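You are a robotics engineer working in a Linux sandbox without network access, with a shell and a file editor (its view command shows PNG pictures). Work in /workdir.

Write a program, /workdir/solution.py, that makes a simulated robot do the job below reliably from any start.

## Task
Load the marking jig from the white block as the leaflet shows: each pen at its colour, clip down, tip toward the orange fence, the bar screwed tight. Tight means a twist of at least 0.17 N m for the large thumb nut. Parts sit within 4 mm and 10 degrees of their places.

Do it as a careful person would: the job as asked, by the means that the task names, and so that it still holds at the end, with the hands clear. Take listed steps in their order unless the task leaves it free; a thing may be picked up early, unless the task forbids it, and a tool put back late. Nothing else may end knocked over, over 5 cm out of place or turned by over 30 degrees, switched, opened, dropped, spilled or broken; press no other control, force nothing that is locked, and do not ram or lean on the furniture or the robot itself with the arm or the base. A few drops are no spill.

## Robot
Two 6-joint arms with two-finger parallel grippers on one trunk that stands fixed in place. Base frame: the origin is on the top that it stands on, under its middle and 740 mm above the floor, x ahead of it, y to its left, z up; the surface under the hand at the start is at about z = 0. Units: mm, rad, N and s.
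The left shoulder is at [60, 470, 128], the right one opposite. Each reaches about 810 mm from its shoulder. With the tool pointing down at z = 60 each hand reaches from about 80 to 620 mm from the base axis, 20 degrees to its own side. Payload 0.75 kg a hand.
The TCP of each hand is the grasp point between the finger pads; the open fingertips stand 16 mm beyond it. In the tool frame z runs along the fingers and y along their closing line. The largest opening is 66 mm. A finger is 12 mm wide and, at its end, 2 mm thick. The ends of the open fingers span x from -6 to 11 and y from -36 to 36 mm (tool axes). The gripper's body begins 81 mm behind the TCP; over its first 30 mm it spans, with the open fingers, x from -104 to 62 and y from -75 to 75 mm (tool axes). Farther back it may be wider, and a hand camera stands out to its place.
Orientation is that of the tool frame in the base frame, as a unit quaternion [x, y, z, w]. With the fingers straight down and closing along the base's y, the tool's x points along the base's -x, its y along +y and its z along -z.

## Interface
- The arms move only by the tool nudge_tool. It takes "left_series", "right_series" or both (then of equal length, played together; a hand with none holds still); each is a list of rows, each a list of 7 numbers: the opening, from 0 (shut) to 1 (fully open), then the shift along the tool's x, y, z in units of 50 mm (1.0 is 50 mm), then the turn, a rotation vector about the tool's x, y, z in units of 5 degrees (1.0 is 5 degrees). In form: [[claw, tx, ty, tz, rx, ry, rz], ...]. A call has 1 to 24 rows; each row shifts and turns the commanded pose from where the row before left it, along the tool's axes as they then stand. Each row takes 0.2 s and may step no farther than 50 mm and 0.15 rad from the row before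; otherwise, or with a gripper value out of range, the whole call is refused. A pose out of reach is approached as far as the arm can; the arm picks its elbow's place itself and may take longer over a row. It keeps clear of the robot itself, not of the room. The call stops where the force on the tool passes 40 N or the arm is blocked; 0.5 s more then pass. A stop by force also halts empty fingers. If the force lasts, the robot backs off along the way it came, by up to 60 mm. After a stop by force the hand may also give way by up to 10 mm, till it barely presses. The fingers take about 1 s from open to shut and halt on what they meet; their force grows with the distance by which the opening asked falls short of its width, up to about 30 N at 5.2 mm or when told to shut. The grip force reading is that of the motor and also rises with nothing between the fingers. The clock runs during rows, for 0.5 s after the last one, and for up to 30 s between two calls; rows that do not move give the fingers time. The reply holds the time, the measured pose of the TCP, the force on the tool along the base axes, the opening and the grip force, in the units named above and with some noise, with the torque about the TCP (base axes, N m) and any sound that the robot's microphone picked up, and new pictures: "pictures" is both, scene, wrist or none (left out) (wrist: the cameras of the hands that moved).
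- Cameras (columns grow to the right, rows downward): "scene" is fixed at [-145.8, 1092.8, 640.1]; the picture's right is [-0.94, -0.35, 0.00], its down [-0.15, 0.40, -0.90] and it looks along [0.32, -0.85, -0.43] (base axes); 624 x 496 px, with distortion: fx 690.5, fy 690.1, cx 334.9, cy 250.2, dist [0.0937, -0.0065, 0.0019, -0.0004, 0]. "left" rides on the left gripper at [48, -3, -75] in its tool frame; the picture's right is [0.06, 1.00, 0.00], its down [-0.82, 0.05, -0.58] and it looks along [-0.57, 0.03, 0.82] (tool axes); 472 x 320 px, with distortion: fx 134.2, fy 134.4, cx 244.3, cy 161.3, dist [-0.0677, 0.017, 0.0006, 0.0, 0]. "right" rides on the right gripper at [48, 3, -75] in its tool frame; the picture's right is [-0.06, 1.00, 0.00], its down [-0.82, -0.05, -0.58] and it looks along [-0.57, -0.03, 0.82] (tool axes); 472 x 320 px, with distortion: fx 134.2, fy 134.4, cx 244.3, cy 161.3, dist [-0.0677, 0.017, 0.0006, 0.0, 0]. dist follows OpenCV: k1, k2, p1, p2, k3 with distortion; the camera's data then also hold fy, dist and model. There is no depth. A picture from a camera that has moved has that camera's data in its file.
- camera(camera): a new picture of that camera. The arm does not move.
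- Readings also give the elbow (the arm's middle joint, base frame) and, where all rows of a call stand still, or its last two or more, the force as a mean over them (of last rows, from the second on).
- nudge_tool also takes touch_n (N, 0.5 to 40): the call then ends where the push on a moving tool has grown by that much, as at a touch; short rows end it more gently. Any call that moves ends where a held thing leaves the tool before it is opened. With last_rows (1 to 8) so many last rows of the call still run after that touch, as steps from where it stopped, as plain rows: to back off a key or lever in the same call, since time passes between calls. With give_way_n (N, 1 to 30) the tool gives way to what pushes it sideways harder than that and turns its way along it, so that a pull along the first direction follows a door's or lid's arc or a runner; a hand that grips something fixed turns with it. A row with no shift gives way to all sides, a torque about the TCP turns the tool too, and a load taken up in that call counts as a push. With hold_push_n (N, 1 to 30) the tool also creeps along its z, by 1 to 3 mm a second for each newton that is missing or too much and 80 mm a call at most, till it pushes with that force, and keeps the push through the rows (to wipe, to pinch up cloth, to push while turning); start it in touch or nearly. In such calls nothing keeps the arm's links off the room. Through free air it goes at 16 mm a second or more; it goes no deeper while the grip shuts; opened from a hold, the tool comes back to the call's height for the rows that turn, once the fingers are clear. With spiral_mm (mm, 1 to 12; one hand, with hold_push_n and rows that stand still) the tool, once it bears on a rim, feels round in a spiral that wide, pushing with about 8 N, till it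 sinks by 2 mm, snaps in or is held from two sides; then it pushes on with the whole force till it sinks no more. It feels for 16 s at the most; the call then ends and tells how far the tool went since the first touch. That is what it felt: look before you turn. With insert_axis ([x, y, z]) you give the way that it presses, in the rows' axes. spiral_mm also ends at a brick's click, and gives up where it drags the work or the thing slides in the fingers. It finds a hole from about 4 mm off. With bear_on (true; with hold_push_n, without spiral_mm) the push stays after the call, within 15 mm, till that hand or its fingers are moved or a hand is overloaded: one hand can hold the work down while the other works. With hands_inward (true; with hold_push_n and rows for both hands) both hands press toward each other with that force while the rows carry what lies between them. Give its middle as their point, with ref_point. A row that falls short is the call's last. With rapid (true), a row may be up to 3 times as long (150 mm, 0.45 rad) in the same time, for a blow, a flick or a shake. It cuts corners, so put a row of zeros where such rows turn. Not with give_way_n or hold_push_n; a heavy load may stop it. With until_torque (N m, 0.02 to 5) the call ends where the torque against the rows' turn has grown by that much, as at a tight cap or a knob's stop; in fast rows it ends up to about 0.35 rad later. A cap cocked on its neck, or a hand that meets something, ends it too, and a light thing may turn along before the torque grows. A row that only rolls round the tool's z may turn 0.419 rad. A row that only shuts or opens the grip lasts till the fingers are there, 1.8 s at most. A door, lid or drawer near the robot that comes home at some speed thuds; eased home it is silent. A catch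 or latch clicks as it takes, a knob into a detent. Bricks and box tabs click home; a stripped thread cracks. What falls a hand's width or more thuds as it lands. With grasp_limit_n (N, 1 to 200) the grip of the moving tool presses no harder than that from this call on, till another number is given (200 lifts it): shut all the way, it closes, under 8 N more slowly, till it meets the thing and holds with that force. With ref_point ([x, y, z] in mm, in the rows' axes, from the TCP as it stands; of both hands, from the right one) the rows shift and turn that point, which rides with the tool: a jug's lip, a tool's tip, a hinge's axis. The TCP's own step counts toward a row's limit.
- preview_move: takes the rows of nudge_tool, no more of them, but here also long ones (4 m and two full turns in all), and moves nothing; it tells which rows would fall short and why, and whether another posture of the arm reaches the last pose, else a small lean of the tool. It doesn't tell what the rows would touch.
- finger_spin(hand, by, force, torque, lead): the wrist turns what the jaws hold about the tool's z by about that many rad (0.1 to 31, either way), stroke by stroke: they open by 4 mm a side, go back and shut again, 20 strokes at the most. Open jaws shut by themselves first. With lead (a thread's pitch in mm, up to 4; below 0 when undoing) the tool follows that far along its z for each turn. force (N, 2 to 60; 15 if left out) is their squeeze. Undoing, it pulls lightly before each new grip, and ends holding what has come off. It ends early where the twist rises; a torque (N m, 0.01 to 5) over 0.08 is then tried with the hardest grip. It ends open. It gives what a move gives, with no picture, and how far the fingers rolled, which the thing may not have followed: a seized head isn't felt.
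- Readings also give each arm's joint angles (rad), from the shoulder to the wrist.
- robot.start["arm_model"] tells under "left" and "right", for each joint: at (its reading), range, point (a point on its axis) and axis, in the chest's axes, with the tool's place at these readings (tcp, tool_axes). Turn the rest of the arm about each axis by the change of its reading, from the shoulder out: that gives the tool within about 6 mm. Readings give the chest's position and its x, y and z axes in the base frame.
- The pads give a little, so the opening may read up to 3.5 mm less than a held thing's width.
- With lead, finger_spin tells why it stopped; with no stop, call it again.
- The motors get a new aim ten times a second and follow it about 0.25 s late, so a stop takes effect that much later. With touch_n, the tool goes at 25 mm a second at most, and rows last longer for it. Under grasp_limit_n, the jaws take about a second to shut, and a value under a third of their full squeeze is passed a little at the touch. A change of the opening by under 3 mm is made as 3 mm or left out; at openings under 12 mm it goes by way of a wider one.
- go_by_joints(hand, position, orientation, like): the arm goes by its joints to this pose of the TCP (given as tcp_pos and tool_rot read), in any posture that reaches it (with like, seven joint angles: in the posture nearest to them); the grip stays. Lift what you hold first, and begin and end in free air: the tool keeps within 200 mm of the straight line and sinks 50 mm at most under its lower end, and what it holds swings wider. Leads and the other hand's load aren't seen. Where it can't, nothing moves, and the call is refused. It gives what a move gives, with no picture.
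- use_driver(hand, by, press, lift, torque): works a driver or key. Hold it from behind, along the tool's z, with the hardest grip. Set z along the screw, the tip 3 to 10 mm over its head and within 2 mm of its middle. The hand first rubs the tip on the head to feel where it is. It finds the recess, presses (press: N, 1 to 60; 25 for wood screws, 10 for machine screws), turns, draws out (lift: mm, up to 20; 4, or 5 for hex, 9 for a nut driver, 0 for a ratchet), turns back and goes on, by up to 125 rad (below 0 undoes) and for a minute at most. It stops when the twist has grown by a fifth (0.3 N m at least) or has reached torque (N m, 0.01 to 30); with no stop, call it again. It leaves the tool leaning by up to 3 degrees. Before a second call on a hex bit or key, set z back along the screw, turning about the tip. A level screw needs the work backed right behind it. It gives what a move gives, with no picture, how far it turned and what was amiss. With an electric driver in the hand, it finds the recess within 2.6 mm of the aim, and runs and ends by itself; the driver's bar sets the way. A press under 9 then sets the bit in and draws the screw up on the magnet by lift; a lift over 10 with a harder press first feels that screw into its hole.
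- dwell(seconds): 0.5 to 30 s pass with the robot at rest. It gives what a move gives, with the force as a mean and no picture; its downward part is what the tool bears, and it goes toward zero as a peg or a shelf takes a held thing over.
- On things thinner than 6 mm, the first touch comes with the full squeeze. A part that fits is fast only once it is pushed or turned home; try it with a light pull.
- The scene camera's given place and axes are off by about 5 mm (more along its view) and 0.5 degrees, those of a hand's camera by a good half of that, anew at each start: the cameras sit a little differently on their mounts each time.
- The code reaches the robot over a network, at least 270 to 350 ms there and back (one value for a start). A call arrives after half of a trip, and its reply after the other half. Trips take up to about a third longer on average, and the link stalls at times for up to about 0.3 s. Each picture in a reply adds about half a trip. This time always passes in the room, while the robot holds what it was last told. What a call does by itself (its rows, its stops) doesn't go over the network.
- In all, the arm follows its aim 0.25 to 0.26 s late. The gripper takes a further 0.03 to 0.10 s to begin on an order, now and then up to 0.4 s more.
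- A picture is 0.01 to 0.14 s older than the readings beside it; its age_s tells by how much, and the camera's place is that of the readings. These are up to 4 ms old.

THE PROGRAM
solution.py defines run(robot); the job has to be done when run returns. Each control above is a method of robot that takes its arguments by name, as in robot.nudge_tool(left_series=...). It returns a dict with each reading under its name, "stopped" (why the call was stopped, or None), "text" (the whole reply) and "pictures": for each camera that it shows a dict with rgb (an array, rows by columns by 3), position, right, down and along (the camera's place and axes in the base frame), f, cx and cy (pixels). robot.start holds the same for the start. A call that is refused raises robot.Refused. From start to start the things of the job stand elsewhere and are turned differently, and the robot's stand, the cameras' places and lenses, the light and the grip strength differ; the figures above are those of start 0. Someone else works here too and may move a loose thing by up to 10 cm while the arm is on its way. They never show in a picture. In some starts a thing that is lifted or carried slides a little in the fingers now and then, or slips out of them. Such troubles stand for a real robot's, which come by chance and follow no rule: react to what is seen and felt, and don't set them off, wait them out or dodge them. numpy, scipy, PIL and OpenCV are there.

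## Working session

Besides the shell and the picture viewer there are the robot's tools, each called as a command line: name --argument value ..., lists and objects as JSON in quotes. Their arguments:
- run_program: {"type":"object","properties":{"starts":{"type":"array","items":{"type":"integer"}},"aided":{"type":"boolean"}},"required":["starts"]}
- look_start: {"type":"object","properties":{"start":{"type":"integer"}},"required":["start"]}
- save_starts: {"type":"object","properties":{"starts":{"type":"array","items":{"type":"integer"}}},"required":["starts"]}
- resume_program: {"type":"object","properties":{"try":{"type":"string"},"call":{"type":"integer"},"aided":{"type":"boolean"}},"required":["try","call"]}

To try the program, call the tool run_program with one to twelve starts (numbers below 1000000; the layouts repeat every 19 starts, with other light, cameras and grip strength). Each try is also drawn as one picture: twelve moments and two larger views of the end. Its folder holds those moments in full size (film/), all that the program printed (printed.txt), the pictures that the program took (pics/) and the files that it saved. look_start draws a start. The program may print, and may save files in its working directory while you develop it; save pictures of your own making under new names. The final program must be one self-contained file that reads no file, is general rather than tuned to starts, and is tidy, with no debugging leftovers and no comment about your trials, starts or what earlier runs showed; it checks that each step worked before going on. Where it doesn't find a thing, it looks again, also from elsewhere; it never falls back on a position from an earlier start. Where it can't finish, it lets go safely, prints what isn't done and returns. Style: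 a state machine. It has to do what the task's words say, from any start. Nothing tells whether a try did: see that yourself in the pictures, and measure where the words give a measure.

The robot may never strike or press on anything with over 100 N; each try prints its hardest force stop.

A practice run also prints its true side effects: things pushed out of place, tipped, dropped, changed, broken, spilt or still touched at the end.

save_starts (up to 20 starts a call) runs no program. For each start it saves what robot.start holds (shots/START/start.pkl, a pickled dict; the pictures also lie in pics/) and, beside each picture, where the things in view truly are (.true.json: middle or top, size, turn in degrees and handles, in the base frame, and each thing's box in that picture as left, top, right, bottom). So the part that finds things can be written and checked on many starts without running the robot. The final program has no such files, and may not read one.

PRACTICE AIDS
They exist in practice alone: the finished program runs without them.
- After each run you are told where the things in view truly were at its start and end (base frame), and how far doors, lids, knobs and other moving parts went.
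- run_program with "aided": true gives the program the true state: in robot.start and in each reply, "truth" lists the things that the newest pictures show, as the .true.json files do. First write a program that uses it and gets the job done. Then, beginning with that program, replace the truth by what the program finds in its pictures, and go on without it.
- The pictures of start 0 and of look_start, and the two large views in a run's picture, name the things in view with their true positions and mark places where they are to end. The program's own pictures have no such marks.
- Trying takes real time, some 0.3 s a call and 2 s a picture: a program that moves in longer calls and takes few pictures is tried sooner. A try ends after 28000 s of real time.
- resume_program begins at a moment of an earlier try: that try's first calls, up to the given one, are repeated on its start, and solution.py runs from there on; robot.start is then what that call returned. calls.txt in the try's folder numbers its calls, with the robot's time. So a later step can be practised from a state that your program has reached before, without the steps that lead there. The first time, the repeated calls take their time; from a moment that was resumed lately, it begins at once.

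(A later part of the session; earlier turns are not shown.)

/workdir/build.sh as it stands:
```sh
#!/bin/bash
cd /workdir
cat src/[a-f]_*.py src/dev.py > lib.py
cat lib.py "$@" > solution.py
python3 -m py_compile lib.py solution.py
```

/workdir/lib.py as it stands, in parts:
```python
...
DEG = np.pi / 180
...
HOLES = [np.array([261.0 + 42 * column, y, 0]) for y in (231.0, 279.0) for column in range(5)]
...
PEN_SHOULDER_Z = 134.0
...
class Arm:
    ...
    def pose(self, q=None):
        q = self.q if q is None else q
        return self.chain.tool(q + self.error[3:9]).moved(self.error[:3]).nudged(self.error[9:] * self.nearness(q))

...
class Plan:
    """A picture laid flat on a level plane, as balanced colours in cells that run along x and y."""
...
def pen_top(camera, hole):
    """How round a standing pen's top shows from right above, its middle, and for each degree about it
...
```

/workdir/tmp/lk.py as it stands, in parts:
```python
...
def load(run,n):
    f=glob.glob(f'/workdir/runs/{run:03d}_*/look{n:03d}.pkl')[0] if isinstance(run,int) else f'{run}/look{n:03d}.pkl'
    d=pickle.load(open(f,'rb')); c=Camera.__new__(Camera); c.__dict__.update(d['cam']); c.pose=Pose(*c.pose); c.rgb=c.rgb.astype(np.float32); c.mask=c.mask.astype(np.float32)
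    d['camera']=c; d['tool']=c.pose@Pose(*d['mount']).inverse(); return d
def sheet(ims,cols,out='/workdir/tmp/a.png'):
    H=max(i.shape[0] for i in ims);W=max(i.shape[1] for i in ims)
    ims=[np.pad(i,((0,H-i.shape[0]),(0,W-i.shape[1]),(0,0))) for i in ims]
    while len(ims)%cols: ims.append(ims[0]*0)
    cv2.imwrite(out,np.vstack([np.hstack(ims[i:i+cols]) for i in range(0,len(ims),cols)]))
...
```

```bash
cd /workdir; cat src/e_grips.py; sed -n 1,330p src/f_job.py
```

```text
# ----------------------------------------------------------------------------- ways to hold things

DOWN = Pose.from_axes((0, 0, 0), -X, -Z).R
PAD = np.array([3.5, 0, 10])        # the point between the fingertips that holds the bar
PEN_OPENING = 26.0
NUT_DEPTH, SCREW_DEPTH = 11.5, 13.0     # how far the TCP stays above a nut's middle, to lift it and to turn it


def rotation(axis, angle):
    return Pose((0, 0, 0), turn(axis * angle))


def over(place, z, front, point=1.5 * X):
    """Pose of the tool pointing down at this height, with its x at this heading and this point of it over the place."""
    return Pose.from_axes(place + Z * z, heading(front), -Z) @ Pose(-point * (1, 1, 0))


def pen_grip(roll):
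    """Pose in the tool frame of a pen that is held from the side, with its clip away from the hand."""
    pen = Pose.from_axes(PAD, Z, np.array([np.cos(30 * DEG), 0, np.sin(30 * DEG)]))
    return pen @ Pose(6 * Z) @ rotation(Z, roll)


def bar_grip(way, shift, slant, lean):
    """Pose of the tool in the bar's frame: shifted and slanted along the bar, and leaning across it."""
    axes = Pose.from_axes((0, 0, 0), way * Y, way * Y * np.sin(slant) - Z * np.cos(slant))
    return Pose((0, shift, 3.5)) @ rotation(Y, lean) @ axes @ Pose(-PAD)


def roomy(obstacles, opening, pose, room=0.3):
    return obstacles.clearance(pose.outer(hand_points(opening))).min() > room


def slot_roll(arm, slot):
    """How far the hand has to lean about a pen to reach this slot with it."""
    for roll in np.array([0, 5, 10, 15, 20]) * DEG:
        place = lying(slot) @ pen_grip(roll).inverse()
        if arm.ease(place, place.moved(Z * 50)) > 0.08:
            break
    return roll


def slot_view(arm, slot):
    """Pose of the tool from which its camera looks down on a pen in this slot."""
    return lying(slot).moved(Z * 40) @ pen_grip(slot_roll(arm, slot)).inverse()


def plan_pen(arm, pen, slot):
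    """The grip that gets this pen from its hole into the slot, and the heading that its clip needs for it."""
    obstacles, hole, roll = arm.obstacles(but=pen), pen.seat[1], slot_roll(arm, slot)
    options = []
    for offset in np.array([0, -10, 10, -20, 20, -30]) * DEG:
        way = (90 if hole < 5 else 270) * DEG + offset
        grasp = standing(hole, way) @ pen_grip(0).inverse()
        poses = [grasp, grasp.moved(Z * 55), grasp @ Pose(-35 * Z)]
        if all(roomy(obstacles, PEN_OPENING, pose, 2) for pose in poses):
            options.append((min(arm.ease(*poses), 0.12), -abs(offset), way))
    if not options or max(options)[0] < 0.02:
        raise Trouble(f"no grip for the pen in hole {hole}")
    return pen_grip(roll), max(options)[2] - roll


def plan_bar(arms, bar):
    """The arm, the grip and the opening that get the bar onto the studs, and its pose there; None if there are none."""
    seat = Pose(BAR_SEAT) @ rotation(Z, 0 if bar.pose.R[1, 1] > 0 else np.pi)
    options = []
    for arm in arms:
        obstacles, away = arm.obstacles(but=bar), arm.chain.sign * seat.R[1, 1]
        for shift, slant, lean, opening in itertools.product((0, -12, 12, -24, 24, -36, 36), (30, 20, 10, 40),
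                                                             (0, -7, 7, -14, 14, -21, 21), (36, 30)):
            cost = abs(shift) / 8 + abs(slant - 30) / 10 + abs(lean) / 7 + (36 - opening) / 6
            options.append((cost, arm, obstacles, (away, shift, slant * DEG, lean * DEG), opening))
    for _, arm, obstacles, style, opening in sorted(options, key=lambda option: option[0]):
        grasp, place = bar.pose @ bar_grip(*style), seat @ bar_grip(*style[:3], 0)
        if (arm.ease(grasp, grasp.moved(Z * 70), place, place.moved(Z * 50)) > 0.08
                and roomy(obstacles, opening, grasp) and roomy(obstacles, opening + 4, grasp.moved(Z * 8))):
            return arm, style, opening, seat
    return None


def plan_nut(own, other, nut):
    """The arm, pose and opening that take the nut, and whether that grip is straight enough to screw it on."""
    axis, options = nut.pose.R[:, 2], []
    fronts = [heading(a) for a in np.arange(0, 360, 15) * DEG] if abs(axis[2]) > 0.7 else [axis, -axis]
    styles = [(own, True, 0, NUT_DEPTH)] if axis[2] > 0.9 else []
    styles += itertools.product((own, other), [False], range(-45, 46, 15), (NUT_DEPTH, 14))
    for (arm, straight, tilt, depth), front in itertools.product(styles, fronts):
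        axes = Pose.from_axes(nut.pose.p, front, -Z) @ rotation(Y, tilt * DEG)
        pose = axes @ Pose((0 if straight else -3, 0, -depth))
        ease = arm.ease(pose, pose @ Pose(-40 * Z))
        cost = np.arccos(np.clip(-axis @ axes.R[:, 2], -1, 1)) / (15 * DEG) + depth / 3 + 0.2 * front[0] - 10 * straight
        if ease > 0.06:
            options += [(cost - 2 * min(ease, 0.4) - opening / 10, arm, pose, opening, straight) for opening in (44, 36, 32)]
    obstacles = {arm: arm.obstacles(but=nut) for arm in (own, other)}
    for _, arm, pose, opening, straight in sorted(options, key=lambda option: option[0]):
        if roomy(obstacles[arm], opening, pose) and roomy(obstacles[arm], opening + 5, pose.moved(Z * 3)):
            return arm, pose, opening, straight
    raise Trouble(f"no grip for the nut at {nut.pose.p.round()}")


def plan_handover(giver, taker):
    """Where the giver sets its nut down so that the taker can take it: the tool's pose, and the nut's afterwards."""
    obstacles, corners = giver.obstacles(), np.vstack([prism.corners for prism in giver.carried()])
    spots = [np.array([x, y, 0.0]) for x in (135, 160) for y in range(-200, 201, 20)]
    spots = [spot for spot in spots if obstacles.clearance(spot + 34 * np.array([X, -X, Y, -Y, 0 * X]) + 8 * Z).min() > 6]
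    options, here = [], giver.pose().p
    for spot, angle, tilt in itertools.product(spots, np.arange(0, 360, 30) * DEG, range(-50, 51, 10)):
        axes = Pose.from_axes(spot, heading(angle), -Z) @ rotation(Y, tilt * DEG)
        lean = np.arccos(np.clip((axes @ giver.held).R[2, 2], -1, 1)) / DEG
        cost = min(lean, 60 + abs(lean - 90))
        if lean < 22 or abs(lean - 90) < 22:
            pose = axes @ Pose(-giver.held.p)
            pose = pose.moved(Z * (0.5 - pose.outer(corners)[:, 2].min()))
            options.append((cost + 0.1 * abs(tilt) + 0.02 * np.linalg.norm(spot - here), spot, pose, lean < 22))
    reach = {tuple(spot): taker.ease(Pose(spot + 19 * Z, DOWN), Pose(spot + 60 * Z, DOWN)) for spot in spots}
    options = [(cost - 40 * min(giver.ease(pose), reach[tuple(spot)], 0.4), spot, pose, stands)
               for cost, spot, pose, stands in options]
    for _, spot, pose, stands in sorted(options, key=lambda option: option[0]):
        if min(giver.ease(pose, pose.moved(Z * 40)), reach[tuple(spot)]) > 0.06 and roomy(obstacles, 40, pose, 0):
            return pose, upright(spot) if stands else Pose(spot + 12.5 * Z, (pose @ giver.held).R)
    raise Trouble("no place to set the nut down")


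def plan_stray(arm, pen):
    """The grip and the opening with which this arm can take a pen that lies anywhere."""
    obstacles, level = arm.obstacles(but=pen), Pose.from_axes(pen.pose.p, -Z, pen.pose.R[:, 2])
    options = itertools.product((0, 15, -15, 30, -30), (0, -12, 12, -24), (0, 2.5, 4.5), (PEN_OPENING, 20, 17))
    for roll, shift, rise, opening in sorted(options, key=lambda o: abs(o[0]) / 15 + abs(o[1]) / 10 + o[2] / 3 - o[3] / 6):
        grip = pen_grip(0) @ Pose((rise, 0, shift))
        grasp = level @ rotation(Z, roll * DEG) @ grip.inverse()
        if arm.ease(grasp, grasp.moved(Z * 40)) > 0.05 and roomy(obstacles, opening, grasp, 0):
            return grasp, grip, opening
    raise Trouble(f"no grip for the {pen.colour} pen at {pen.pose.p.round()}")


def plan_return(arm):
    """A free hole for the held pen, and the heading at which the arm can stand it there."""
    obstacles = arm.obstacles()
    for hole in reversed(arm.station.free_holes()):
        for way in (270 if hole >= 5 else 70) * DEG + np.array([0, -10, 10]) * DEG:
            pose = standing(hole, way) @ arm.held.inverse()
            poses = [pose, pose.moved(Z * 55), pose @ Pose(-35 * Z)]
            if arm.ease(*poses) > 0.02 and all(roomy(obstacles, PEN_OPENING, pose, 2) for pose in poses):
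                return hole, way
    raise Trouble("no hole within reach")


# ----------------------------------------------------------------------------- the job

FIRST_VIEWS = {"left": (340, 150, 310), "right": (330, -260, 300)}
PARKING = {"left": Pose((260, 330, 300), DOWN), "right": Pose((250, -350, 300), DOWN)}
TABLE_VIEWS = [("right", 400, -170), ("right", 130, -180), ("left", 130, 100), ("left", 400, 60)]
PEN_VIEWS = [("left", 300, 60), ("left", 300, 240), ("right", 300, -130)] + TABLE_VIEWS
PEN_WIDTH, BAR_WIDTH, NUT_WIDTH = 10.5, 19.5, 23.3      # as the opening reads in a full grip
TIGHT_TWIST = 0.27
PATIENCE = 10                                           # setbacks in a row before the job is given up


class Job:
    """The state machine: each state is a method that does one step and returns the next state."""

    def __init__(self, robot):
        self.robot, self.station = robot, Station()
        self.arms = {side: Arm(robot, side, self.station) for side in ("right", "left")}
        self.left = self.arms["left"]
        self.arm, self.thing = None, None       # who works on what
        self.plan = None                        # what the states of one step hand on to each other
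        self.pens_checked = False
        self.tight = set()
        self.setbacks, self.best = 0, 0

    def run(self):
        state = self.wake_up
        while state:
            trace_state(self, state)
            try:
                state = state()
            except Trouble as trouble:
                print(f"{state.__name__}: {trouble}")
                self.setbacks += 1
                state = self.recover if self.setbacks < PATIENCE else self.give_up

    # ---- helpers

    def other(self, arm):
        return self.arms["left" if arm.side == "right" else "right"]

    def park(self, arm):
        if np.linalg.norm(arm.pose().p - PARKING[arm.side].p) > 30:
            arm.swing(PARKING[arm.side])

    def use(self, arm):
        """Gives the station to this arm."""
        self.park(self.other(arm))
        self.arm = arm
        return arm

    def lose(self, thing, reason):
        self.station.things.remove(thing)
        raise Trouble(reason)

    def open_slots(self):
        slots = [slot for slot in range(len(SLOT_Y)) if not self.station.at("slot", slot)]
        return sorted(slots, key=lambda slot: (COLOURS.index(self.station.strip[slot]), -slot))

    def bar_in_the_way(self):
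        points = [bar.pose.outer(y * Y) for bar in self.station.all("bar") for y in range(-160, 161, 20)]
        return any(WALL_X < x < FENCE_X - 10 and abs(y) < 130 for x, y, _ in points)

    def close_look(self, place, distance):
        """A picture of this place from the nearer arm that can take it."""
        for side in ("left", "right") if place[1] > -20 else ("right", "left"):
            for further in (0, 40, 80):
                self.arms[side].opening = FULL_OPENING
                if camera := self.use(self.arms[side]).overlook(place, distance + further):
                    return camera
        raise Trouble(f"no view of {place.round()}")

    def nut_places(self, camera):
        """Where the picture shows nuts, apart from those on the studs."""
        camera = copy.copy(camera)
        for nut in self.station.all("nut"):
            for prism in nut.prisms() if nut.seat else []:
                camera.hide_prism(prism)
        return rough_nuts(camera)

    def read_clip(self, hole):
        """Middle of the top of the pen in this hole and the heading of its clip; None if there is no pen."""
        arm, dips, tops = self.left, np.zeros(360), []
        arm.opening = 24
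        views = [over(HOLES[hole], 171, front * DEG, arm.mount.p) for front in (180, 135, 225, 95)]
        for view in (view for view in views if arm.ease(view) > 0.02):
            arm.swing(view)
            camera = arm.look()
            if np.linalg.norm((camera.pose.p - HOLES[hole])[:2]) > 4:
                arm.slide(view)
                camera = arm.look()
            roundness, middle, dip = pen_top(camera, hole)
            if roundness < 0.5 and hole_is_empty(camera, hole):
                return None
            tops.append((roundness, middle))
            dips += dip * np.interp(roundness, (0.4, 0.75), (0.1, 1))
            rival = np.roll(dips, 180 - dips.argmax())[np.abs(np.arange(360) - 180) > 35].max()
            print("   top", hole, dips.argmax(), dips.max().round(2), rival.round(2), middle - HOLES[hole], round(roundness, 2))
            if dips.max() > max(0.12, 2 * rival):
                break
        return max(tops, key=lambda top: top[0])[1] * (1, 1, 0), dips.argmax() * DEG

    # ---- states: what comes next

    def decide(self):
        station = self.station
        progress = len(self.tight) + sum(bool(thing.seat) and thing.seat[0] != "hole" for thing in station.things)
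        if progress > self.best:
            self.setbacks, self.best = 0, progress
        if not all(arm.oriented for arm in self.arms.values()):
            return self.find_station
        if not station.strip:
            return self.read_strip
        if any(pen.colour is None for pen in station.all("pen")):
            return self.read_block
        if not station.all("bar"):
            return self.survey
        if not station.at("studs", 0):
            if self.pens_checked or self.bar_in_the_way():
                return self.lift_bar
            return self.choose_pen if self.open_slots() else self.check_pens
        for side in self.arms:
            if side not in self.tight:
                self.plan = side
                return self.screw_nut if station.at("stud", side) else self.lift_nut
        return self.finish

    def recover(self):
        """Gets the hands free after a setback."""
        reply = self.left.call("dwell", seconds=1.5)
        for arm in self.arms.values():
            arm.note(reply)
            if arm.load and arm.width < 5:
                print(f"the {arm.load.kind} has slipped out of the {arm.side} hand")
                self.pens_checked = False
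                if arm.load.kind == "nut" and np.linalg.norm((arm.pose().p - STUDS[arm.side])[:2]) < 10:
                    arm.leave(36, started_nut(arm.side), ("stud", arm.side))
                arm.load = None
            if arm.load:
                self.arm, self.thing = arm, arm.load
                return dict(pen=self.return_pen, bar=self.put_bar_aside, nut=self.hand_nut_over)[arm.load.kind]
        for arm in sorted(self.arms.values(), key=lambda arm: arm.pose().p[2]):
            if arm.oriented:
                arm.open(min(arm.width + 12, FULL_OPENING) if arm.opening == 0 else arm.opening)
                self.park(arm)
        return self.decide

    def finish(self):
        for arm in self.arms.values():
            self.park(arm)
        print("The jig is loaded.")

    def give_up(self):
        """Lets go where things stay put, clears the hands and tells what is left."""
        for arm in self.arms.values():
            with contextlib.suppress(Trouble):
                if arm.load:
                    self.set_down(arm)
            with contextlib.suppress(Trouble):
                arm.open(min(arm.width + 12, FULL_OPENING))
                self.park(arm)
        left = [f"slot {slot + 1}" for slot in range(len(SLOT_Y)) if not self.station.at("slot", slot)]
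        left += [] if self.station.at("studs", 0) else ["the bar"]
        left += [f"the {side} nut" for side in self.arms if side not in self.tight]
        print("Not done:", ", ".join(left) or "clearing the hands")

    def set_down(self, arm):
        """Lowers the load, as it is held, onto whatever lies below it."""
        corners = arm.pose().outer(np.vstack([lattice(prism.corners, 8) for prism in arm.carried()]))
        drop = (corners[:, 2] - Solids(self.station.prisms()).heights(corners)).min()
        arm.slide(arm.pose().moved(-Z * drop), pace=6)
        arm.leave(arm.width + 10, arm.pose() @ arm.held)
        arm.slide(arm.pose().moved(Z * 40))

    # ---- states: getting to know the station

    def wake_up(self):
        for arm in self.arms.values():
            arm.fit_mount(Camera(self.robot.start["pictures"][arm.side]))
            arm.wake()
        self.station.things = [Thing("pen", standing(hole, 0), seat=("hole", hole)) for hole in range(len(HOLES))]
        return self.decide

    def find_station(self):
        shift = 20 * self.setbacks * heading(2.4 * self.setbacks)
        lost = [arm for arm in self.arms.values() if not arm.oriented]
        for arm in lost:
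            arm.travel([arm.reach(Pose(FIRST_VIEWS[arm.side] + shift, DOWN))])
        for arm in lost:
            arm.look()
        if not all(arm.oriented for arm in lost):
            raise Trouble("the jig is not in view")
        return self.decide

    def read_strip(self):
        """Reads the strip's colours until two views agree."""
        arm, readings = self.use(self.left), []
        for place in ((270, 40, 200), (280, 10, 210), (260, 60, 220), (290, 30, 240)):
            arm.swing(Pose(place, DOWN))
            camera, solids = arm.look(), Solids(self.station.prisms())
            colours = [strip_colour(camera, solids, slot) for slot in range(len(SLOT_Y))]
            if arm.located and None not in colours and colours in readings:
                self.station.strip = colours
                return self.decide
            readings.append(colours)
        raise Trouble("the colour strip is not clear")

    def read_block(self):
        """Reads the pens' colours from the side, from further places until they match the strip."""
        arm, pens = self.use(self.left), [pen for pen in self.station.all("pen") if pen.colour is None]
        votes = {pen: [] for pen in pens}
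        for x in (345, 324, 366, 303):
            arm.swing(Pose.from_axes((x, 255, 95), Z, (0, -1, -0.9)) @ Pose(-arm.mount.p - 160 * Z))
            camera, solids = arm.look(), Solids(self.station.prisms())
            for pen in pens:
                votes[pen] += filter(None, [barrel_colour(camera, solids, pen.seat[1])])
            colours = {pen: Counter(seen).most_common(1)[0][0] for pen, seen in votes.items() if seen}
            if Counter(colours.get(pen, pen.colour) for pen in self.station.all("pen")) == Counter(self.station.strip):
                break
        for pen in pens:
            pen.colour = colours.get(pen, "grey")
        print("   colours", self.station.strip, votes.values())
        return self.decide

    def survey(self):
        """Looks over the table for the easel and for all things whose place is not known."""
        station, easels, known = self.station, [], len(self.station.things)
        shift = 40 * min(self.setbacks, 1) * heading(2.4 * self.setbacks)
        for side, x, y in TABLE_VIEWS:
            self.arms[side].opening = FULL_OPENING
            camera = self.use(self.arms[side]).overlook(shift + (x, y, 0), 340)
            if camera is None:
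                continue
            if not station.all("bar") and (bar := rough_bar(camera, 20)):
                station.things.append(Thing("bar", locate_bar(camera, bar, station.prisms()) or bar))
            for place in self.nut_places(camera):
                if all(np.linalg.norm((nut.pose.p - place)[:2]) > 28 for nut in station.all("nut")):
                    station.things.append(Thing("nut", upright(place * (1, 1, 0))))
            if x > 300 and station.all("bar"):
                easels += filter(None, [locate_easel(camera, station.all("bar")[0].prisms()[:1])])
        if easels:
            station.easel = min(easels, key=lambda pose: pose.p[0]).moved(-8 * X)
        print("   survey", [(t.kind, t.pose.p.round()) for t in station.things if not t.seat], station.easel.p)
        if len(station.things) == known:
            raise Trouble("nothing new was found on the table")
        return self.decide

    # ---- states: the pens

    def choose_pen(self):
        slot, pens = self.open_slots()[0], self.station.all("pen")
        strays = [pen for pen in pens if not pen.seat]
        stock = [pen for pen in pens if pen.seat and pen.seat[0] == "hole" and pen.colour == self.station.strip[slot]]
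        if strays:
            self.thing = strays[0]
            return self.lift_stray
        if len(pens) < len(SLOT_Y) or not stock:
            return self.search_pens
        self.thing = max(stock, key=lambda pen: pen.seat[1])
        self.plan = (slot, *plan_pen(self.use(self.left), self.thing, slot))
        return self.turn_pen

    def turn_pen(self):
        """Turns the pen in its hole until its clip points away from where the hand will come from."""
        arm, pen, (_, _, goal) = self.left, self.thing, self.plan
        axis = HOLES[pen.seat[1]]
        for _ in range(5):
            seen = self.read_clip(pen.seat[1])
            if seen is None:
                self.lose(pen, f"there is no pen in hole {pen.seat[1]}")
            top, clip = seen
            if abs(wrap(goal - clip)) < 7 * DEG:
                return self.lift_pen
            step = np.clip(wrap(goal - clip), -125 * DEG, 125 * DEG)
            front = max((clip, clip + np.pi), key=lambda angle: min(0.3, arm.ease(
                *[over(axis, 137, angle + share * step) for share in np.linspace(0, 1, 12)])) - 0.01 * np.cos(angle))
            arm.swing(over(top, 171, front))
            arm.slide(over(top, 137, front), pace=8)
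            arm.settle(over(top, 137, front), (2, 2, 3), (3, 3, 3))
            arm.shut(PEN_WIDTH, force=12)
            arm.slide(over(axis, 137, front + step))
            arm.open(24)
            arm.slide(over(axis, 171, front + step))
        raise Trouble("the pen's clip does not come round")

    def lift_pen(self):
        arm, pen, (_, grip, clip) = self.left, self.thing, self.plan
        stand = standing(pen.seat[1], clip)
        grasp = stand @ grip.inverse()
        arm.opening = PEN_OPENING
        arm.swing(grasp @ Pose(-35 * Z))
        colour = barrel_colour(arm.look(), Solids(self.station.prisms()), pen.seat[1])
        if colour not in (None, pen.colour):
            pen.colour = colour
            raise Trouble(f"the pen in hole {pen.seat[1]} is {colour}")
        arm.slide(grasp, pace=8)
        arm.settle(grasp, (1.2, 1.2, 2))
        arm.shut(PEN_WIDTH)
        arm.look()
        arm.take(pen, grip.moved((arm.pose().inner(stand.p) - grip.p) * (1, 0, 1)))
        arm.slide(arm.pose().moved(Z * 55), pace=10)
        return self.lay_pen

    def check_hold(self, arm):
        """Looks at the held pen; tells whether it has slid, and then takes note of how it lies."""
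        camera = arm.look()
        pose, match = locate_held_pen(camera, arm.pose() @ arm.held, arm.load.colour, arm.pose().R[:, 2])
        step = (arm.pose().inverse() @ pose).minus(arm.held) * (1, 0, 1, 0, 1, 0)
        print("   hold", step[:3], round(step[4] / DEG, 1), round(match.good, 2))
        if match.good < 0.45:
            raise Trouble("the pen does not lie in the fingers as it should")
        slid = np.linalg.norm(step[:3]) > 1.5 or abs(step[4]) > 3 * DEG
        if slid:
            arm.held = arm.held.nudged(step)
        return slid

    def lay_pen(self):
        arm, slot = self.left, self.plan[0]

        def place(rise):
            return lying(slot).moved(Z * rise) @ arm.held.inverse()

        arm.swing(place(32))
        self.check_hold(arm)
        for _ in range(3):
            arm.slide(place(14), pace=5)
            arm.settle(place(14), (0.8, 1.3, 3))
            if not self.check_hold(arm):
                break
```

```bash
cd /workdir; sed -n 331,710p src/f_job.py
```

```text
        if not roomy(arm.obstacles(), 18, place(0), -2.5):
            raise Trouble("the pen has slid too far to be laid down")
        arm.settle(place(14), (0.9, 1.5, 3))
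        arm.slide(place(0), pace=4)
        arm.leave(18, lying(slot), ("slot", slot))
        arm.slide(place(40))
        self.check_seat(self.thing)
        return self.decide

    def check_seat(self, pen):
        """Makes sure from right above that the pen lies deep in its slot."""
        arm, slot = self.left, pen.seat[1]
        for rise in (15, -8, 0):
            pose, seated = pen_in_slot(arm.look(), slot, pen.colour)
            if seated:
                return
            arm.slide(arm.pose().moved(Z * rise))
        if pose is None:
            self.lose(pen, f"the pen is not in slot {slot + 1}")
        pen.pose, pen.seat = pose, None
        raise Trouble(f"the pen does not lie right in slot {slot + 1}")

    def check_pens(self):
        """Looks over the row once more, before the bar covers it."""
        arm, doubted = self.use(self.left), self.station.all("pen")
        arm.opening = 18
        for middle in (2, 7):
            arm.swing(slot_view(arm, middle))
            camera = arm.look()
            doubted = [pen for pen in doubted
                       if abs(pen.seat[1] - middle) > 2 or not pen_in_slot(camera, pen.seat[1], pen.colour)[1]]
        for pen in doubted:
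            arm.swing(slot_view(arm, pen.seat[1]))
            self.check_seat(pen)
        self.pens_checked = True
        return self.decide

    def search_pens(self):
        """Looks for a missing pen: in the free holes, then wherever it may lie."""
        station, pens = self.station, self.station.all("pen")
        if len(pens) == len(SLOT_Y):
            for pen in pens:
                pen.colour = None if pen.seat[0] == "hole" else pen.colour
            raise Trouble("the pens' colours do not match the strip")
        missing = list(Counter(station.strip) - Counter(pen.colour for pen in pens))
        self.use(self.left)
        for hole in station.free_holes():
            if self.read_clip(hole):
                station.things.append(Thing("pen", standing(hole, 0), missing[0], ("hole", hole)))
                return self.decide
        shift, tried = 30 * (self.setbacks > 1) * heading(2.4 * self.setbacks), []
        for side, x, y in PEN_VIEWS:
            self.arms[side].opening = FULL_OPENING
            camera = self.use(self.arms[side]).overlook(shift + (x, y, 0), 290)
            for stripe in rough_pens(camera, station.prisms(), camera.pose.p, 220) if camera else []:
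                if all(np.linalg.norm(stripe.p - place) > 20 for place in tried):
                    tried.append(stripe.p)
                    if pen := self.inspect(stripe.p, missing):
                        station.things.append(pen)
                        return self.decide
        raise Trouble("a pen is missing")

    def inspect(self, place, colours):
        """A pen of one of these colours that a close look shows about this place, if there is one."""
        with contextlib.suppress(Trouble):
            camera, prisms = self.close_look(place, 180), self.station.prisms()
            for stripe, colour in itertools.product(rough_pens(camera, prisms, place, 100), colours):
                pose = find_pen(camera, stripe, colour, Solids(prisms))
                known = pose and any(np.linalg.norm((pen.pose.p - pose.p)[:2]) < 6 and pen.pose.p[2] > pose.p[2] - 6
                                     for pen in self.station.all("pen"))
                if pose and not known and lying_colour(camera, pose) == colour:
                    return Thing("pen", pose, colour)

    def lift_stray(self):
        arm, pen = self.use(self.left), self.thing
        grasp, grip, arm.opening = plan_stray(arm, pen)
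        arm.swing(grasp.moved(Z * 40))
        stripe = Pose.from_axes(pen.pose.p, np.cross(pen.pose.R[:, 2], Z), Z)
        pose = find_pen(arm.look(), stripe, pen.colour, Solids(self.station.prisms(but=pen)))
        if pose is None:
            self.lose(pen, f"the {pen.colour} pen is not where it was seen")
        pen.pose = pose
        grasp, grip, arm.opening = plan_stray(arm, pen)
        arm.slide(grasp.moved(Z * 20), pace=8)
        arm.settle(grasp.moved(Z * 20), (1.5, 1.5, 3))
        arm.slide(grasp, pace=5)
        arm.shut(PEN_WIDTH)
        arm.take(pen, grip)
        arm.slide(grasp.moved(Z * 40), pace=8)
        return self.return_pen

    def return_pen(self):
        """Stands the held pen in a free hole, where its clip can be seen and turned."""
        arm = self.left
        self.check_hold(arm)
        hole, way = plan_return(arm)

        def place(rise):
            return standing(hole, way).moved(Z * rise) @ arm.held.inverse()

        arm.swing(place(52))
        self.check_hold(arm)
        arm.slide(place(47), pace=4)
        arm.settle(place(47), (1.2, 1.2, 3))
        arm.slide(place(3), pace=6)
        arm.leave(PEN_OPENING, standing(hole, way), ("hole", hole))
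        arm.slide(arm.pose() @ Pose(-35 * Z))
        return self.decide

    # ---- states: the bar

    def find_bar(self, bar):
        """Pose of the bar by close looks at its middle and at one end; None if it is not there."""
        others, camera = self.station.prisms(but=bar), self.close_look(bar.pose.p, 240)
        pose = locate_bar(camera, rough_bar(camera, bar.pose.p[2]) or bar.pose, others)
        ends = [pose.outer(way * 130 * Y) for way in (1, -1)] if pose else []
        for end in sorted(ends, key=lambda end: -end[1] * np.sign(self.arm.pose().p[1] - pose.p[1])):
            with contextlib.suppress(Trouble):
                camera = self.close_look(end, 170)
                pose = locate_bar(camera, pose, others, 0.5) or pose
                if (shift := bar_shift(camera, pose, 50)) is not None:
                    print("   bar shift", shift)
                    return locate_bar(camera, pose @ Pose(shift * Y), others, 0.5)
        return None

    def lift_bar(self):
        station, bar = self.station, self.station.all("bar")[0]
        pose = self.find_bar(bar)
        for _ in range(3):
            if pose is None:
                self.lose(bar, "the bar is not where it was seen")
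            bar.pose = pose
            plan = plan_bar(self.arms.values(), bar)
            if plan is None:
                self.lose(bar, "no grip for the bar")
            arm, style, opening, seat = plan
            print("   bar plan", arm.side, style, opening)
            self.use(arm).opening = opening
            arm.swing((bar.pose @ bar_grip(*style)).moved(Z * 35))
            pose = locate_bar(arm.look(), bar.pose, station.prisms(but=bar), 0.5)
            if pose and np.linalg.norm(pose.minus(bar.pose) * (1, 1, 1, 50, 50, 50)) < 2.5:
                break
        else:
            raise Trouble("the bar's place is not clear")
        grasp = pose @ bar_grip(*style)
        arm.slide(grasp, pace=6)
        arm.settle(grasp)
        arm.shut(BAR_WIDTH)
        self.thing, self.plan = bar, seat
        arm.take(bar, bar_grip(*style[:3], 0).inverse())
        arm.slide(arm.pose().moved(Z * 70), pace=8)
        return self.lay_bar if self.pens_checked else self.put_bar_aside

    def watch_bar(self, holder, watcher):
        """Finds how the bar lies in the fingers: the holding hand sees its middle, the other hand one end."""
        camera, others, fits = holder.look(), self.station.prisms(), []
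        for pitch in (0, -3, 3, -6, 6, -9, 9):
            start = holder.pose() @ holder.held @ rotation(X, pitch * DEG)
            pose, match = locate_thing(camera, BAR, start, others, own_spread(start, (0.6, 0.3, 0.8), (0.9, 0.5, 0.6)), 12)
            fits.append((match.good - 0.05 * (pitch != 0) - 0.005 * abs(pitch), pose, match))
        good, pose, match = max(fits, key=lambda fit: fit[0])
        print("   watch", pose.minus(holder.pose() @ holder.held) / [1, 1, 1, DEG, DEG, DEG], round(good, 2), "at", pose.p)
        camera = watcher.look()
        shift = bar_shift(camera, pose, 30)
        if good < 0.33 or shift is None:
            raise Trouble("the bar does not lie in the fingers as it should")
        prior = 4 * match.cov + own_spread(pose, (0.1, 1.2, 0.2), (0.2, 0.1, 0.02))
        before = pose
        pose, match = locate_thing(camera, BAR, pose @ Pose(shift * Y), others, prior, 8)
        print("   watch", shift, pose.minus(before) / [1, 1, 1, DEG, DEG, DEG], round(match.good, 2), "at", pose.p)
        holder.held = holder.pose().inverse() @ pose

    def lay_bar(self):
        arm, seat = self.arm, self.plan
        watcher = self.other(arm)

        def place(rise):
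            return seat.moved(Z * rise) @ arm.held.inverse()

        arm.swing(place(45))
        arm.look()
        arm.slide(place(32), pace=4)
        watcher.opening = FULL_OPENING
        watcher.swing(Pose(STUDS[watcher.side] + (45, 0, 135), DOWN))
        for _ in range(4):
            self.watch_bar(arm, watcher)
            arm.slide(place(29), pace=3)
            arm.settle(place(29), (0.6, 0.6, 1.5), (0.6, 1.2, 0.2))
            arm.slide(place(24), pace=2)
            arm.wriggle(place(12))
            arm.slide(place(1), pace=3)
            height = arm.pose().outer(arm.held.p)[2] - seat.p[2]
            print("   bar height", height.round(1), arm.reply[arm.side + "_ft_force"])
            if height < 5:
                break
            arm.slide(arm.pose().moved(Z * 42), pace=5)
        else:
            raise Trouble("the bar does not go onto the studs")
        arm.leave(30, seat, ("studs", 0))
        arm.slide(arm.pose().moved(Z * 50))
        for looker in (arm, watcher):
            pose, match = locate_thing(looker.look(), BAR, seat, self.station.prisms(but=self.thing), spread((1, 1, 3), (1, 1, 0.5)), 10)
            print("   bar seat", pose.minus(seat) / [1, 1, 1, DEG, DEG, DEG], match.count, round(match.good, 2))
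            if match.good > 0.35 and (np.abs(pose.minus(seat)) < (2, 2.5, 5.5, 2 * DEG, 1, DEG)).all():
                return self.decide
        self.thing.seat = None
        raise Trouble("the bar does not lie on the studs")

    def put_bar_aside(self):
        """Lays the held bar on its rest, to take it anew."""
        arm = self.use(self.arm)
        rest = Pose((460, 0, 22.5)) @ rotation(Z, 0 if (arm.pose() @ arm.held).R[1, 1] > 0 else np.pi)
        arm.slide(arm.pose().moved(Z * 25), pace=6)
        arm.swing((rest @ arm.held.inverse()).moved(Z * 30))
        arm.slide(rest @ arm.held.inverse(), pace=5)
        arm.leave(32, rest)
        arm.slide(arm.pose().moved(Z * 40))
        return self.decide

    # ---- states: the nuts

    def lift_nut(self):
        """Takes a nut: straight, by the stud's own arm, if it can; else in any way, to hand it over."""
        station, own = self.station, self.arms[self.plan]
        nuts = [nut for nut in station.all("nut") if not nut.seat]
        if not nuts:
            return self.survey
        nut = min(nuts, key=lambda nut: own.chain.sign * nut.pose.p[1])
        for _ in range(3):
            camera = self.close_look(nut.pose.p, 170)
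            places = [place for place in self.nut_places(camera) if np.linalg.norm((place - nut.pose.p)[:2]) < 30]
            place = min(places, key=lambda place: np.linalg.norm(place - nut.pose.p), default=nut.pose.p)
            if np.linalg.norm((place - nut.pose.p)[:2]) < 12:
                break
            nut.pose = Pose(place, nut.pose.R)
        pose = nut_from_above(camera, place, Solids(station.prisms(but=nut)))
        if pose is None:
            self.lose(nut, "the nut is not where it was seen")
        if nut.pose.R[2, 2] < -0.9 and pose.R[2, 2] > 0.9:
            pose = Pose(pose.p, nut.pose.R)
        nut.pose = pose
        arm, grasp, opening, straight = plan_nut(own, self.other(own), nut)
        self.use(arm).opening = opening
        print("   nut plan", pose.p, pose.R[:, 2], arm.side, straight, grasp.R[:, 2], grasp.R[:, 0], arm.opening)
        arm.swing(grasp @ Pose(-40 * Z))
        grasp = grasp.moved(self.follow_nut(arm.look(), nut))
        arm.slide(grasp.moved(Z * 7), pace=6)
        arm.settle(grasp.moved(Z * 7), (1, 1, 3))
        arm.slide(grasp, pace=3)
        arm.settle(grasp, (1.5, 1.5, 2), tries=3)
        arm.shut(NUT_WIDTH)
        camera, held = arm.look(), grasp.inverse() @ nut.pose
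        if straight:
            self.follow_nut(camera, nut)
            if nut_is_flipped(camera, nut.pose.p + NUT_HALF * Z):
                nut.pose = nut.pose @ rotation(X, np.pi)
                raise Trouble("the nut stands on its head")
        self.thing = nut
        arm.take(nut, Pose(arm.pose().inner(nut.pose.p) * (1, straight, 1), held.R))
        arm.slide(arm.pose().moved(Z * 45), pace=10)
        return self.set_nut if straight else self.hand_nut_over

    def follow_nut(self, camera, nut):
        """Corrects the place of a nut by its hole, if that faces up; returns the correction."""
        if abs(nut.pose.R[2, 2]) < 0.9:
            return np.zeros(3)
        hole = nut_hole(camera, nut.pose.p + NUT_HALF * Z)
        if hole is None:
            self.lose(nut, "the nut is no longer there")
        shift = hole - NUT_HALF * Z - nut.pose.p
        print("   nut shift", shift)
        nut.pose = nut.pose.moved(shift)
        return shift

    def hand_nut_over(self):
        """Sets the held nut down on the table, as upright as it can, where the stud's own arm can take it."""
        arm = self.use(self.arm)
        arm.slide(arm.pose().moved(Z * 12), pace=6)
        pose, after = plan_handover(arm, self.arms[self.plan])
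        print("   handover", after.p, after.R[:, 2], pose.R[:, 2])
        arm.swing(pose.moved(Z * 30))
        arm.look()
        arm.slide(pose, pace=5)
        arm.leave(38, after)
        arm.slide(pose.moved(Z * 45))
        return self.decide

    def watch_nut(self, arm):
        """Makes sure that the nut has not slid in the fingers."""
        camera = arm.look()
        top = arm.pose().outer(arm.held.p - NUT_HALF * Z)
        hole = nut_hole(camera, top)
        print("   hole in hand", None if hole is None else hole - top)
        if hole is None or np.linalg.norm(hole - top) > 1.2:
            raise Trouble("the nut has slid in the fingers")

    def set_nut(self):
        """Sets the nut on its stud, where it sinks by the length of the thread's lead-in."""
        arm = self.arm
        seat = started_nut(arm.side).p

        def place(rise):
            return Pose(seat + Z * rise - DOWN @ arm.held.p, DOWN)

        arm.swing(place(30))
        self.watch_nut(arm)
        for attempt in range(6):
            aside = 0.8 * min(attempt // 2, 1) * heading(2.4 * attempt)
            arm.slide(place(11).moved(aside), pace=4)
            self.watch_nut(arm)
            arm.settle(place(9).moved(aside), (0.5, 0.5, 1.5), tries=8)
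            arm.slide(place(0).moved(aside), pace=3)
            miss = arm.pose().outer(arm.held.p) - seat
            print("   nut on", miss)
            if miss[2] < 2.5:
                self.watch_nut(arm)
                arm.roll(arm.chain.sign * (2.7 * arm.chain.sign - arm.q[5]), 0.3)
                arm.leave(36, started_nut(arm.side), ("stud", arm.side))
                return self.screw_nut
        raise Trouble("the nut does not go onto the stud")

    def gauge_nut(self, arm, nut):
        """Measures how high the nut stands on its stud."""
        for _ in range(3):
            height = nut_on_stud(arm.look(), STUDS[arm.side])
            print("   height", height, nut.pose.p[2])
            if height and height < NUT_STARTED_Z + 3:
                nut.pose = Pose(STUDS[arm.side] + Z * max(height, NUT_HOME_Z))
                return
            arm.roll(-0.8 * np.sign(arm.q[5]) * arm.chain.sign, 0.4)
        self.lose(nut, f"the nut is not on the {arm.side} stud")

    def screw_nut(self):
        """Runs the nut down stroke by stroke, slowly near the end, and tightens it."""
        arm = self.use(self.arms[self.plan])
        nut, sign = self.station.at("stud", arm.side), arm.chain.sign
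        arm.opening = 36
        if np.linalg.norm(arm.pose().p - nut.pose.p) > 20:
            arm.swing(Pose(nut.pose.p + 40 * Z, DOWN))
            self.gauge_nut(arm, nut)
            arm.slide(Pose(nut.pose.p + SCREW_DEPTH * Z, DOWN), pace=6)
        snug = False
        for stroke in range(16):
            arm.roll((-1.0 if snug else -2.8) - sign * arm.q[5], 0.4)
            if stroke % 4 == 0 or snug:
                self.gauge_nut(arm, nut)
            arm.settle(Pose.from_axes(nut.pose.p + SCREW_DEPTH * Z, arm.pose().R[:, 0], -Z))
            arm.steady()
            arm.shut(NUT_WIDTH)
            start = arm.q[5]
            if snug:
                free = arm.roll(1.2, 0.04, until_torque=TIGHT_TWIST)
            else:
                free = arm.roll(2.8 - sign * start, 0.4 if nut.pose.p[2] > NUT_HOME_Z + 1.2 else 0.12, until_torque=0.12)
            turns = sign * (arm.q[5] - start) / (2 * np.pi)
            nut.pose = Pose(nut.pose.p - Z * min(turns, nut.pose.p[2] - NUT_HOME_Z))
            print("   stroke", stroke, snug, free, round(turns, 3), nut.pose.p[2].round(2), arm.pose().p - STUDS[arm.side], arm.width, arm.reply[arm.side + "_torque"])
            arm.open(36)
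            if snug and not free:
                break
            snug = not free
        else:
            raise Trouble("the nut does not get tight")
        if nut.pose.p[2] > NUT_HOME_Z + 2:
            raise Trouble("the nut jams above the bar")
        self.tight.add(arm.side)
        arm.slide(arm.pose().moved(Z * 50))
        return self.decide


def run(robot):
    Job(robot).run()
```

```bash
cd /workdir; grep -n -B42 "does not come round" runs/021_start63/log.txt | grep -v "settle" | cut -c1-150 | tail -40; echo; grep -n -B14 -A14 "shut to" runs/021_start72/log.txt | cut -c1-150
```

```text
14-   bar [466.79  -3.83  21.27] 126 0.97
15-look 8 right t=64 n=425 good=0.79 tool [ 1.6 -1.3  0.4] [0.  0.4 0. ] 
16-look 9 left t=73 n=527 good=0.77 tool [ 0.1  0.  -0.3] [0.2 0.1 0. ] 
17-look 10 left t=80 n=363 good=0.83 tool [-1.  -0.7  0.6] [0.1 0.1 0.1] 
18-   survey [('bar', array([467.,  -4.,  21.])), ('nut', array([ 242., -184.,    8.])), ('nut', array([ 153., -278.,    8.]))] [505.58  62.53   0.38]
19-== turn_pen t 79.9 calls 36 cpu 24 2
20-look 11 left t=86 n=509 good=0.90 tool [ 0.2 -0.3  0.2] [ 0.  -0.2  0. ] 
21-   top 5 167 0.37 0.08 [  0.25   0.5  134.  ] 0.98
22-look 12 left t=110 n=518 good=0.90 tool [ 0.2 -0.1  0.4] [-0.  -0.   0.1] 
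23-   top 5 264 0.31 0.03 [ -0.5    0.25 134.  ] 0.97
24-== lift_pen t 110.4 calls 49 cpu 26 2
25-look 13 left t=119 n=202 good=0.64 tool [-0.6 -3.8 -2.4] [-0.8 -0.2  0.4] 
27-look 14 left t=126 n=173 good=0.63 tool [-0.5  0.1 -0.1] [-0.1  0.   0.2] 
28-== lay_pen t 130.1 calls 57 cpu 29 2
29-look 15 left t=136 n=782 good=0.86 tool [-1.7  0.2 -0.8] [-0.  -0.1 -0.4] HELD pen [-2.88 -0.71  5.41] tilt 90 yaw -88.0
30-   hold [-0.3  -0.    3.07] 0.7 0.89
31-look 16 left t=140 n=813 good=0.86 tool [ 0.2  0.1 -0.2] [-0.   0.   0.1] HELD pen [-0.87 -0.43  1.88] tilt 89 yaw -83.0
32-   hold [ 0.11  0.   -0.05] -0.3 0.84
33-look 17 left t=149 n=804 good=0.86 tool [-0.3 -0.3  0.6] [-0.1 -0.  -0.1] 
34-   seat 2 [ 1.5   0.25  1.76  0.    0.6  -0.09] 0.82 blue blue
35-== turn_pen t 149.2 calls 65 cpu 34 1
36-look 18 left t=160 n=254 good=0.87 tool [0.8 0.3 0.5] [ 0.1 -0.1 -0. ] 
37-   top 3 204 0.08 0.06 [  0.     0.25 134.  ] 0.98
38-look 19 left t=165 n=510 good=0.90 tool [ 0.5 -0.4 -0.2] [-0.1  0.   0.1] 
39-   top 3 200 0.4 0.1 [  0.75   0.25 134.  ] 0.99
40-look 20 left t=190 n=253 good=0.86 tool [ 0.4 -0.1  0.8] [ 0.1 -0.1 -0. ] 
41-   top 3 302 0.2 0.08 [ -2.25   4.   134.  ] 0.98
42-look 21 left t=214 n=253 good=0.87 tool [-0.2  0.1 -0.1] [ 0.1 -0.  -0.1] 
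43-   top 3 219 0.27 0.08 [  0.75   0.75 134.  ] 0.98
44-look 22 left t=239 n=258 good=0.87 tool [ 0.1 -0.2  0.2] [ 0.1 -0.  -0. ] 
45-   top 3 219 0.05 0.04 [  2.75   2.25 134.  ] 0.99
46-look 23 left t=244 n=505 good=0.91 tool [ 0.5 -0.2 -0.1] [-0.1 -0.1  0.1] 
47-   top 3 275 0.1 0.06 [  3.25   2.   134.  ] 0.97
48-look 24 left t=251 n=87 good=0.95 tool [-0.7  0.4  0.3] [ 0. -0. -0.] 
49-   top 3 275 0.16 0.08 [  2.5    2.25 134.  ] 0.99
50-look 25 left t=258 n=311 good=0.90 tool [ 0.3 -0.9  0.1] [-0.2 -0.   0.1] 
51-   top 3 275 0.17 0.08 [  3.     1.75 134.  ] 0.98
52-look 26 left t=279 n=250 good=0.87 tool [0.1 0.1 0.6] [ 0.1 -0.1 -0.1] 
53-   top 3 216 0.53 0.07 [  0.75   0.25 134.  ] 0.91
54:turn_pen: the pen's clip does not come round

33-   hold [ 0.07 -0.    0.02] -0.3 0.85
34-look 17 left t=141 n=786 good=0.88 tool [-0.4 -0.3  0.2] [-0.  0. -0.] 
35-   seat 2 [ 0.55  0.21  1.52 -0.    0.29 -0.01] 0.82 blue blue
36-== turn_pen t 140.8 calls 66 cpu 34 1
37-look 18 left t=152 n=279 good=0.91 tool [ 0.5  0.1 -0.2] [-0.1 -0.1  0. ] 
38-   top 3 200 0.51 0.06 [  0.     0.25 134.  ] 0.95
39-look 19 left t=174 n=280 good=0.88 tool [0.2 0.1 0.8] [ 0.1  0.  -0. ] 
40-   top 3 79 0.07 0.07 [  0.25   3.75 134.  ] 0.99
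41-look 20 left t=179 n=492 good=0.91 tool [ 0.8 -0.3 -0.2] [-0.1  0.3  0. ] 
42-   top 3 179 0.16 0.13 [  0.5   4.  134. ] 0.96
43-look 21 left t=185 n=91 good=0.92 tool [0.3 0.4 0.8] [ 0.1 -0.1  0.1] 
44-   top 3 78 0.2 0.19 [  0.5    3.75 134.  ] 0.97
45-look 22 left t=192 n=327 good=0.94 tool [ 0.2 -0.7  0.2] [0.  0.2 0.1] 
46-   top 3 179 0.23 0.16 [  0.5    3.75 134.  ] 0.96
47:turn_pen: the left fingers shut to 14.7 mm instead of 10.5
48-== recover t 202.2 calls 93 cpu 37 1
49-== turn_pen t 211.3 calls 98 cpu 38 1
50-look 23 left t=215 n=273 good=0.89 tool [0.4 0.5 0.3] [-0.  -0.1 -0. ] 
51-   top 3 80 0.06 0.05 [  0.5    3.75 134.  ] 0.99
52-look 24 left t=220 n=498 good=0.91 tool [ 0.6 -0.5 -0.3] [-0.   0.2  0. ] 
53-   top 3 182 0.06 0.06 [  1.     4.25 134.  ] 0.97
54-look 25 left t=226 n=93 good=0.94 tool [-0.   0.6  0.6] [ 0.  -0.2  0.1] 
55-   top 3 262 0.14 0.09 [  0.75   4.   134.  ] 0.98
56-look 26 left t=233 n=323 good=0.93 tool [ 0.4 -0.6 -0.1] [-0.   0.2 -0. ] 
57-   top 3 262 0.26 0.15 [  0.75   4.   134.  ] 0.96
58-look 27 left t=254 n=280 good=0.88 tool [0.1 0.3 0.6] [ 0.1 -0.2 -0. ] 
59-   top 3 207 0.43 0.04 [  0.5    0.75 134.  ] 0.99
60-look 28 left t=276 n=283 good=0.88 tool [-0. -0. -0.] [-0.  -0.   0.1] 
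61-   top 3 80 0.12 0.05 [  0.25  -0.25 134.  ] 0.99
```

View /workdir/runs/021_start63/film.png

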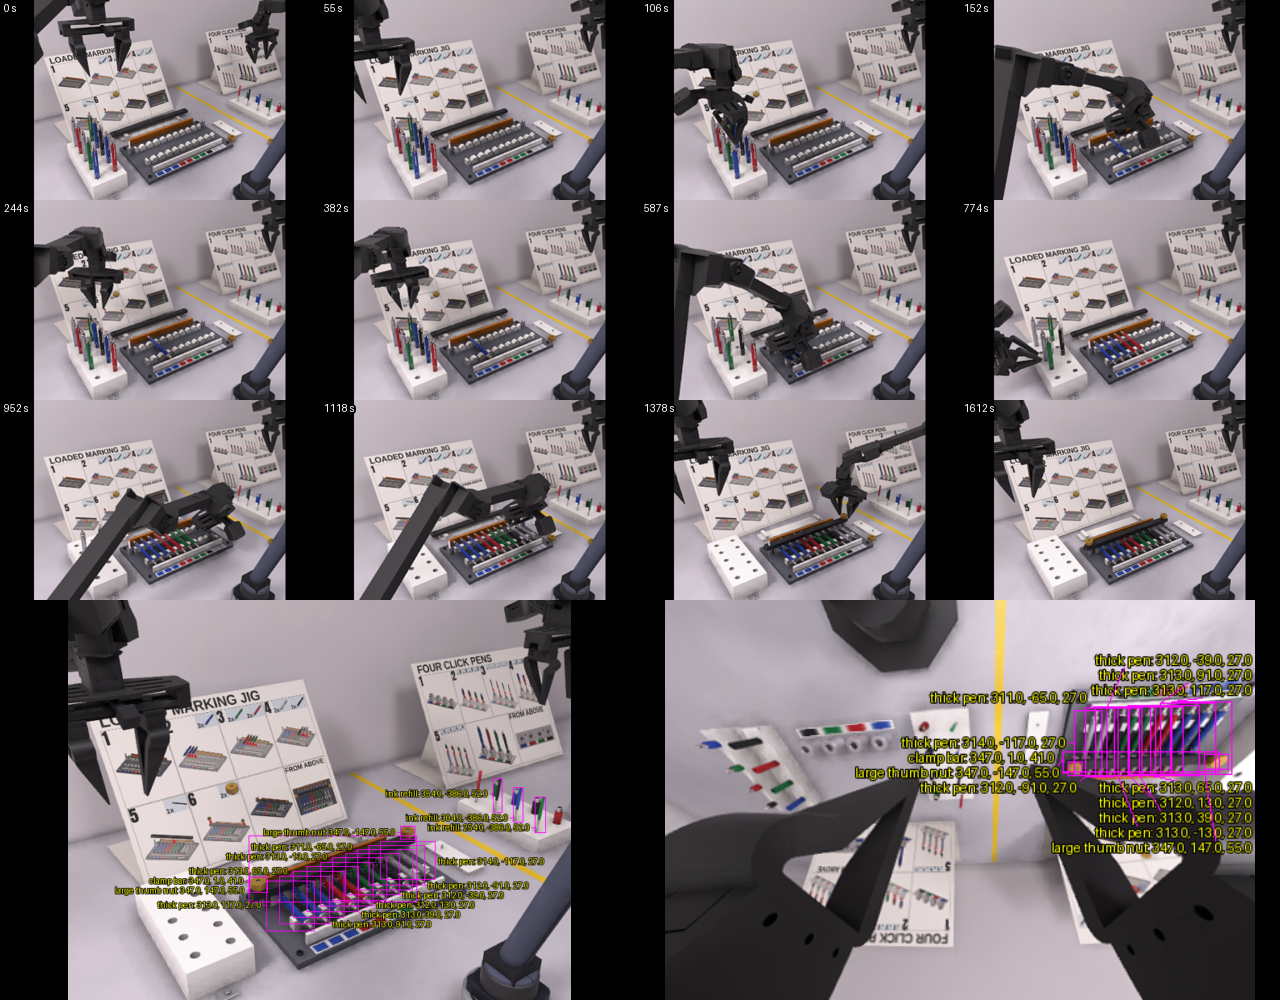

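```bash
cd /workdir; cat tmp/lk.py; cat > tmp/t1.py <<'E'
import sys; sys.path.insert(0,'/workdir'); sys.path.insert(0,'/workdir/tmp')
from lk import *
from lib import *
ims=[]
for run,ns in (("runs/021_start63",range(18,30)),("runs/021_start72",range(18,30))):
    for n in ns:
        cam,d=load(run,n)[:2]
        x,y,_=HOLES[3]
        plan=Plan(cam,PEN_SHOULDER_Z,(x-22,x+22),(y-22,y+22),0.2)
        im=np.clip(plan.colours*200,0,255).astype(np.uint8)[::-1,::-1].copy()
        r,m,dip=pen_top(cam,3)
        c=np.array([(y+22-m[1])/0.2,(x+22-m[0])/0.2])
        a=dip.argmax()*DEG
        p=c+np.array([-np.sin(a),-np.cos(a)])*60
        cv2.circle(im,tuple(p.round().astype(int)),3,(255,0,255),-1)
        cv2.putText(im,f"{n} {dip.argmax()} {dip.max():.2f} {(cam.pose.p-HOLES[3])[:2].round(0)}",(2,12),0,0.4,(255,0,0),1)
        ims.append(im)
rows=[np.hstack(ims[i:i+6]) for i in range(0,24,6)]
cv2.imwrite('tmp/a.png',np.vstack(rows)[...,::-1])
E
python3 tmp/t1.py
```

```text
import sys; sys.path.insert(0,'/workdir')
from lib import *
import glob
def load(run,n):
    f=glob.glob(f'/workdir/runs/{run:03d}_*/look{n:03d}.pkl')[0] if isinstance(run,int) else f'{run}/look{n:03d}.pkl'
    d=pickle.load(open(f,'rb')); c=Camera.__new__(Camera); c.__dict__.update(d['cam']); c.pose=Pose(*c.pose); c.rgb=c.rgb.astype(np.float32); c.mask=c.mask.astype(np.float32)
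    d['camera']=c; d['tool']=c.pose@Pose(*d['mount']).inverse(); return d
def sheet(ims,cols,out='/workdir/tmp/a.png'):
    H=max(i.shape[0] for i in ims);W=max(i.shape[1] for i in ims)
    ims=[np.pad(i,((0,H-i.shape[0]),(0,W-i.shape[1]),(0,0))) for i in ims]
    while len(ims)%cols: ims.append(ims[0]*0)
    cv2.imwrite(out,np.vstack([np.hstack(ims[i:i+cols]) for i in range(0,len(ims),cols)]))
def crop(c,x0,y0,x1,y1,k,label=''):
    im=cv2.resize(c.rgb[y0:y1,x0:x1].astype(np.uint8),None,fx=k,fy=k,interpolation=cv2.INTER_CUBIC)[...,::-1].copy()
    cv2.putText(im,str(label),(4,14),0,0.5,(0,200,255),1); return im
if __name__=='__main__':
    run=int(sys.argv[1]); x0,y0,x1,y1=map(int,sys.argv[2].split(',')); k=float(sys.argv[3]); cols=int(sys.argv[4])
    sheet([crop(load(run,int(n))['camera'],x0,y0,x1,y1,k,n) for n in sys.argv[5:]],cols)Traceback (most recent call last):
  File "/workdir/tmp/t1.py", line 7, in <module>
    cam,d=load(run,n)[:2]
          ~~~~~~~~~~~^^^^
KeyError: slice(None, 2, None)
```

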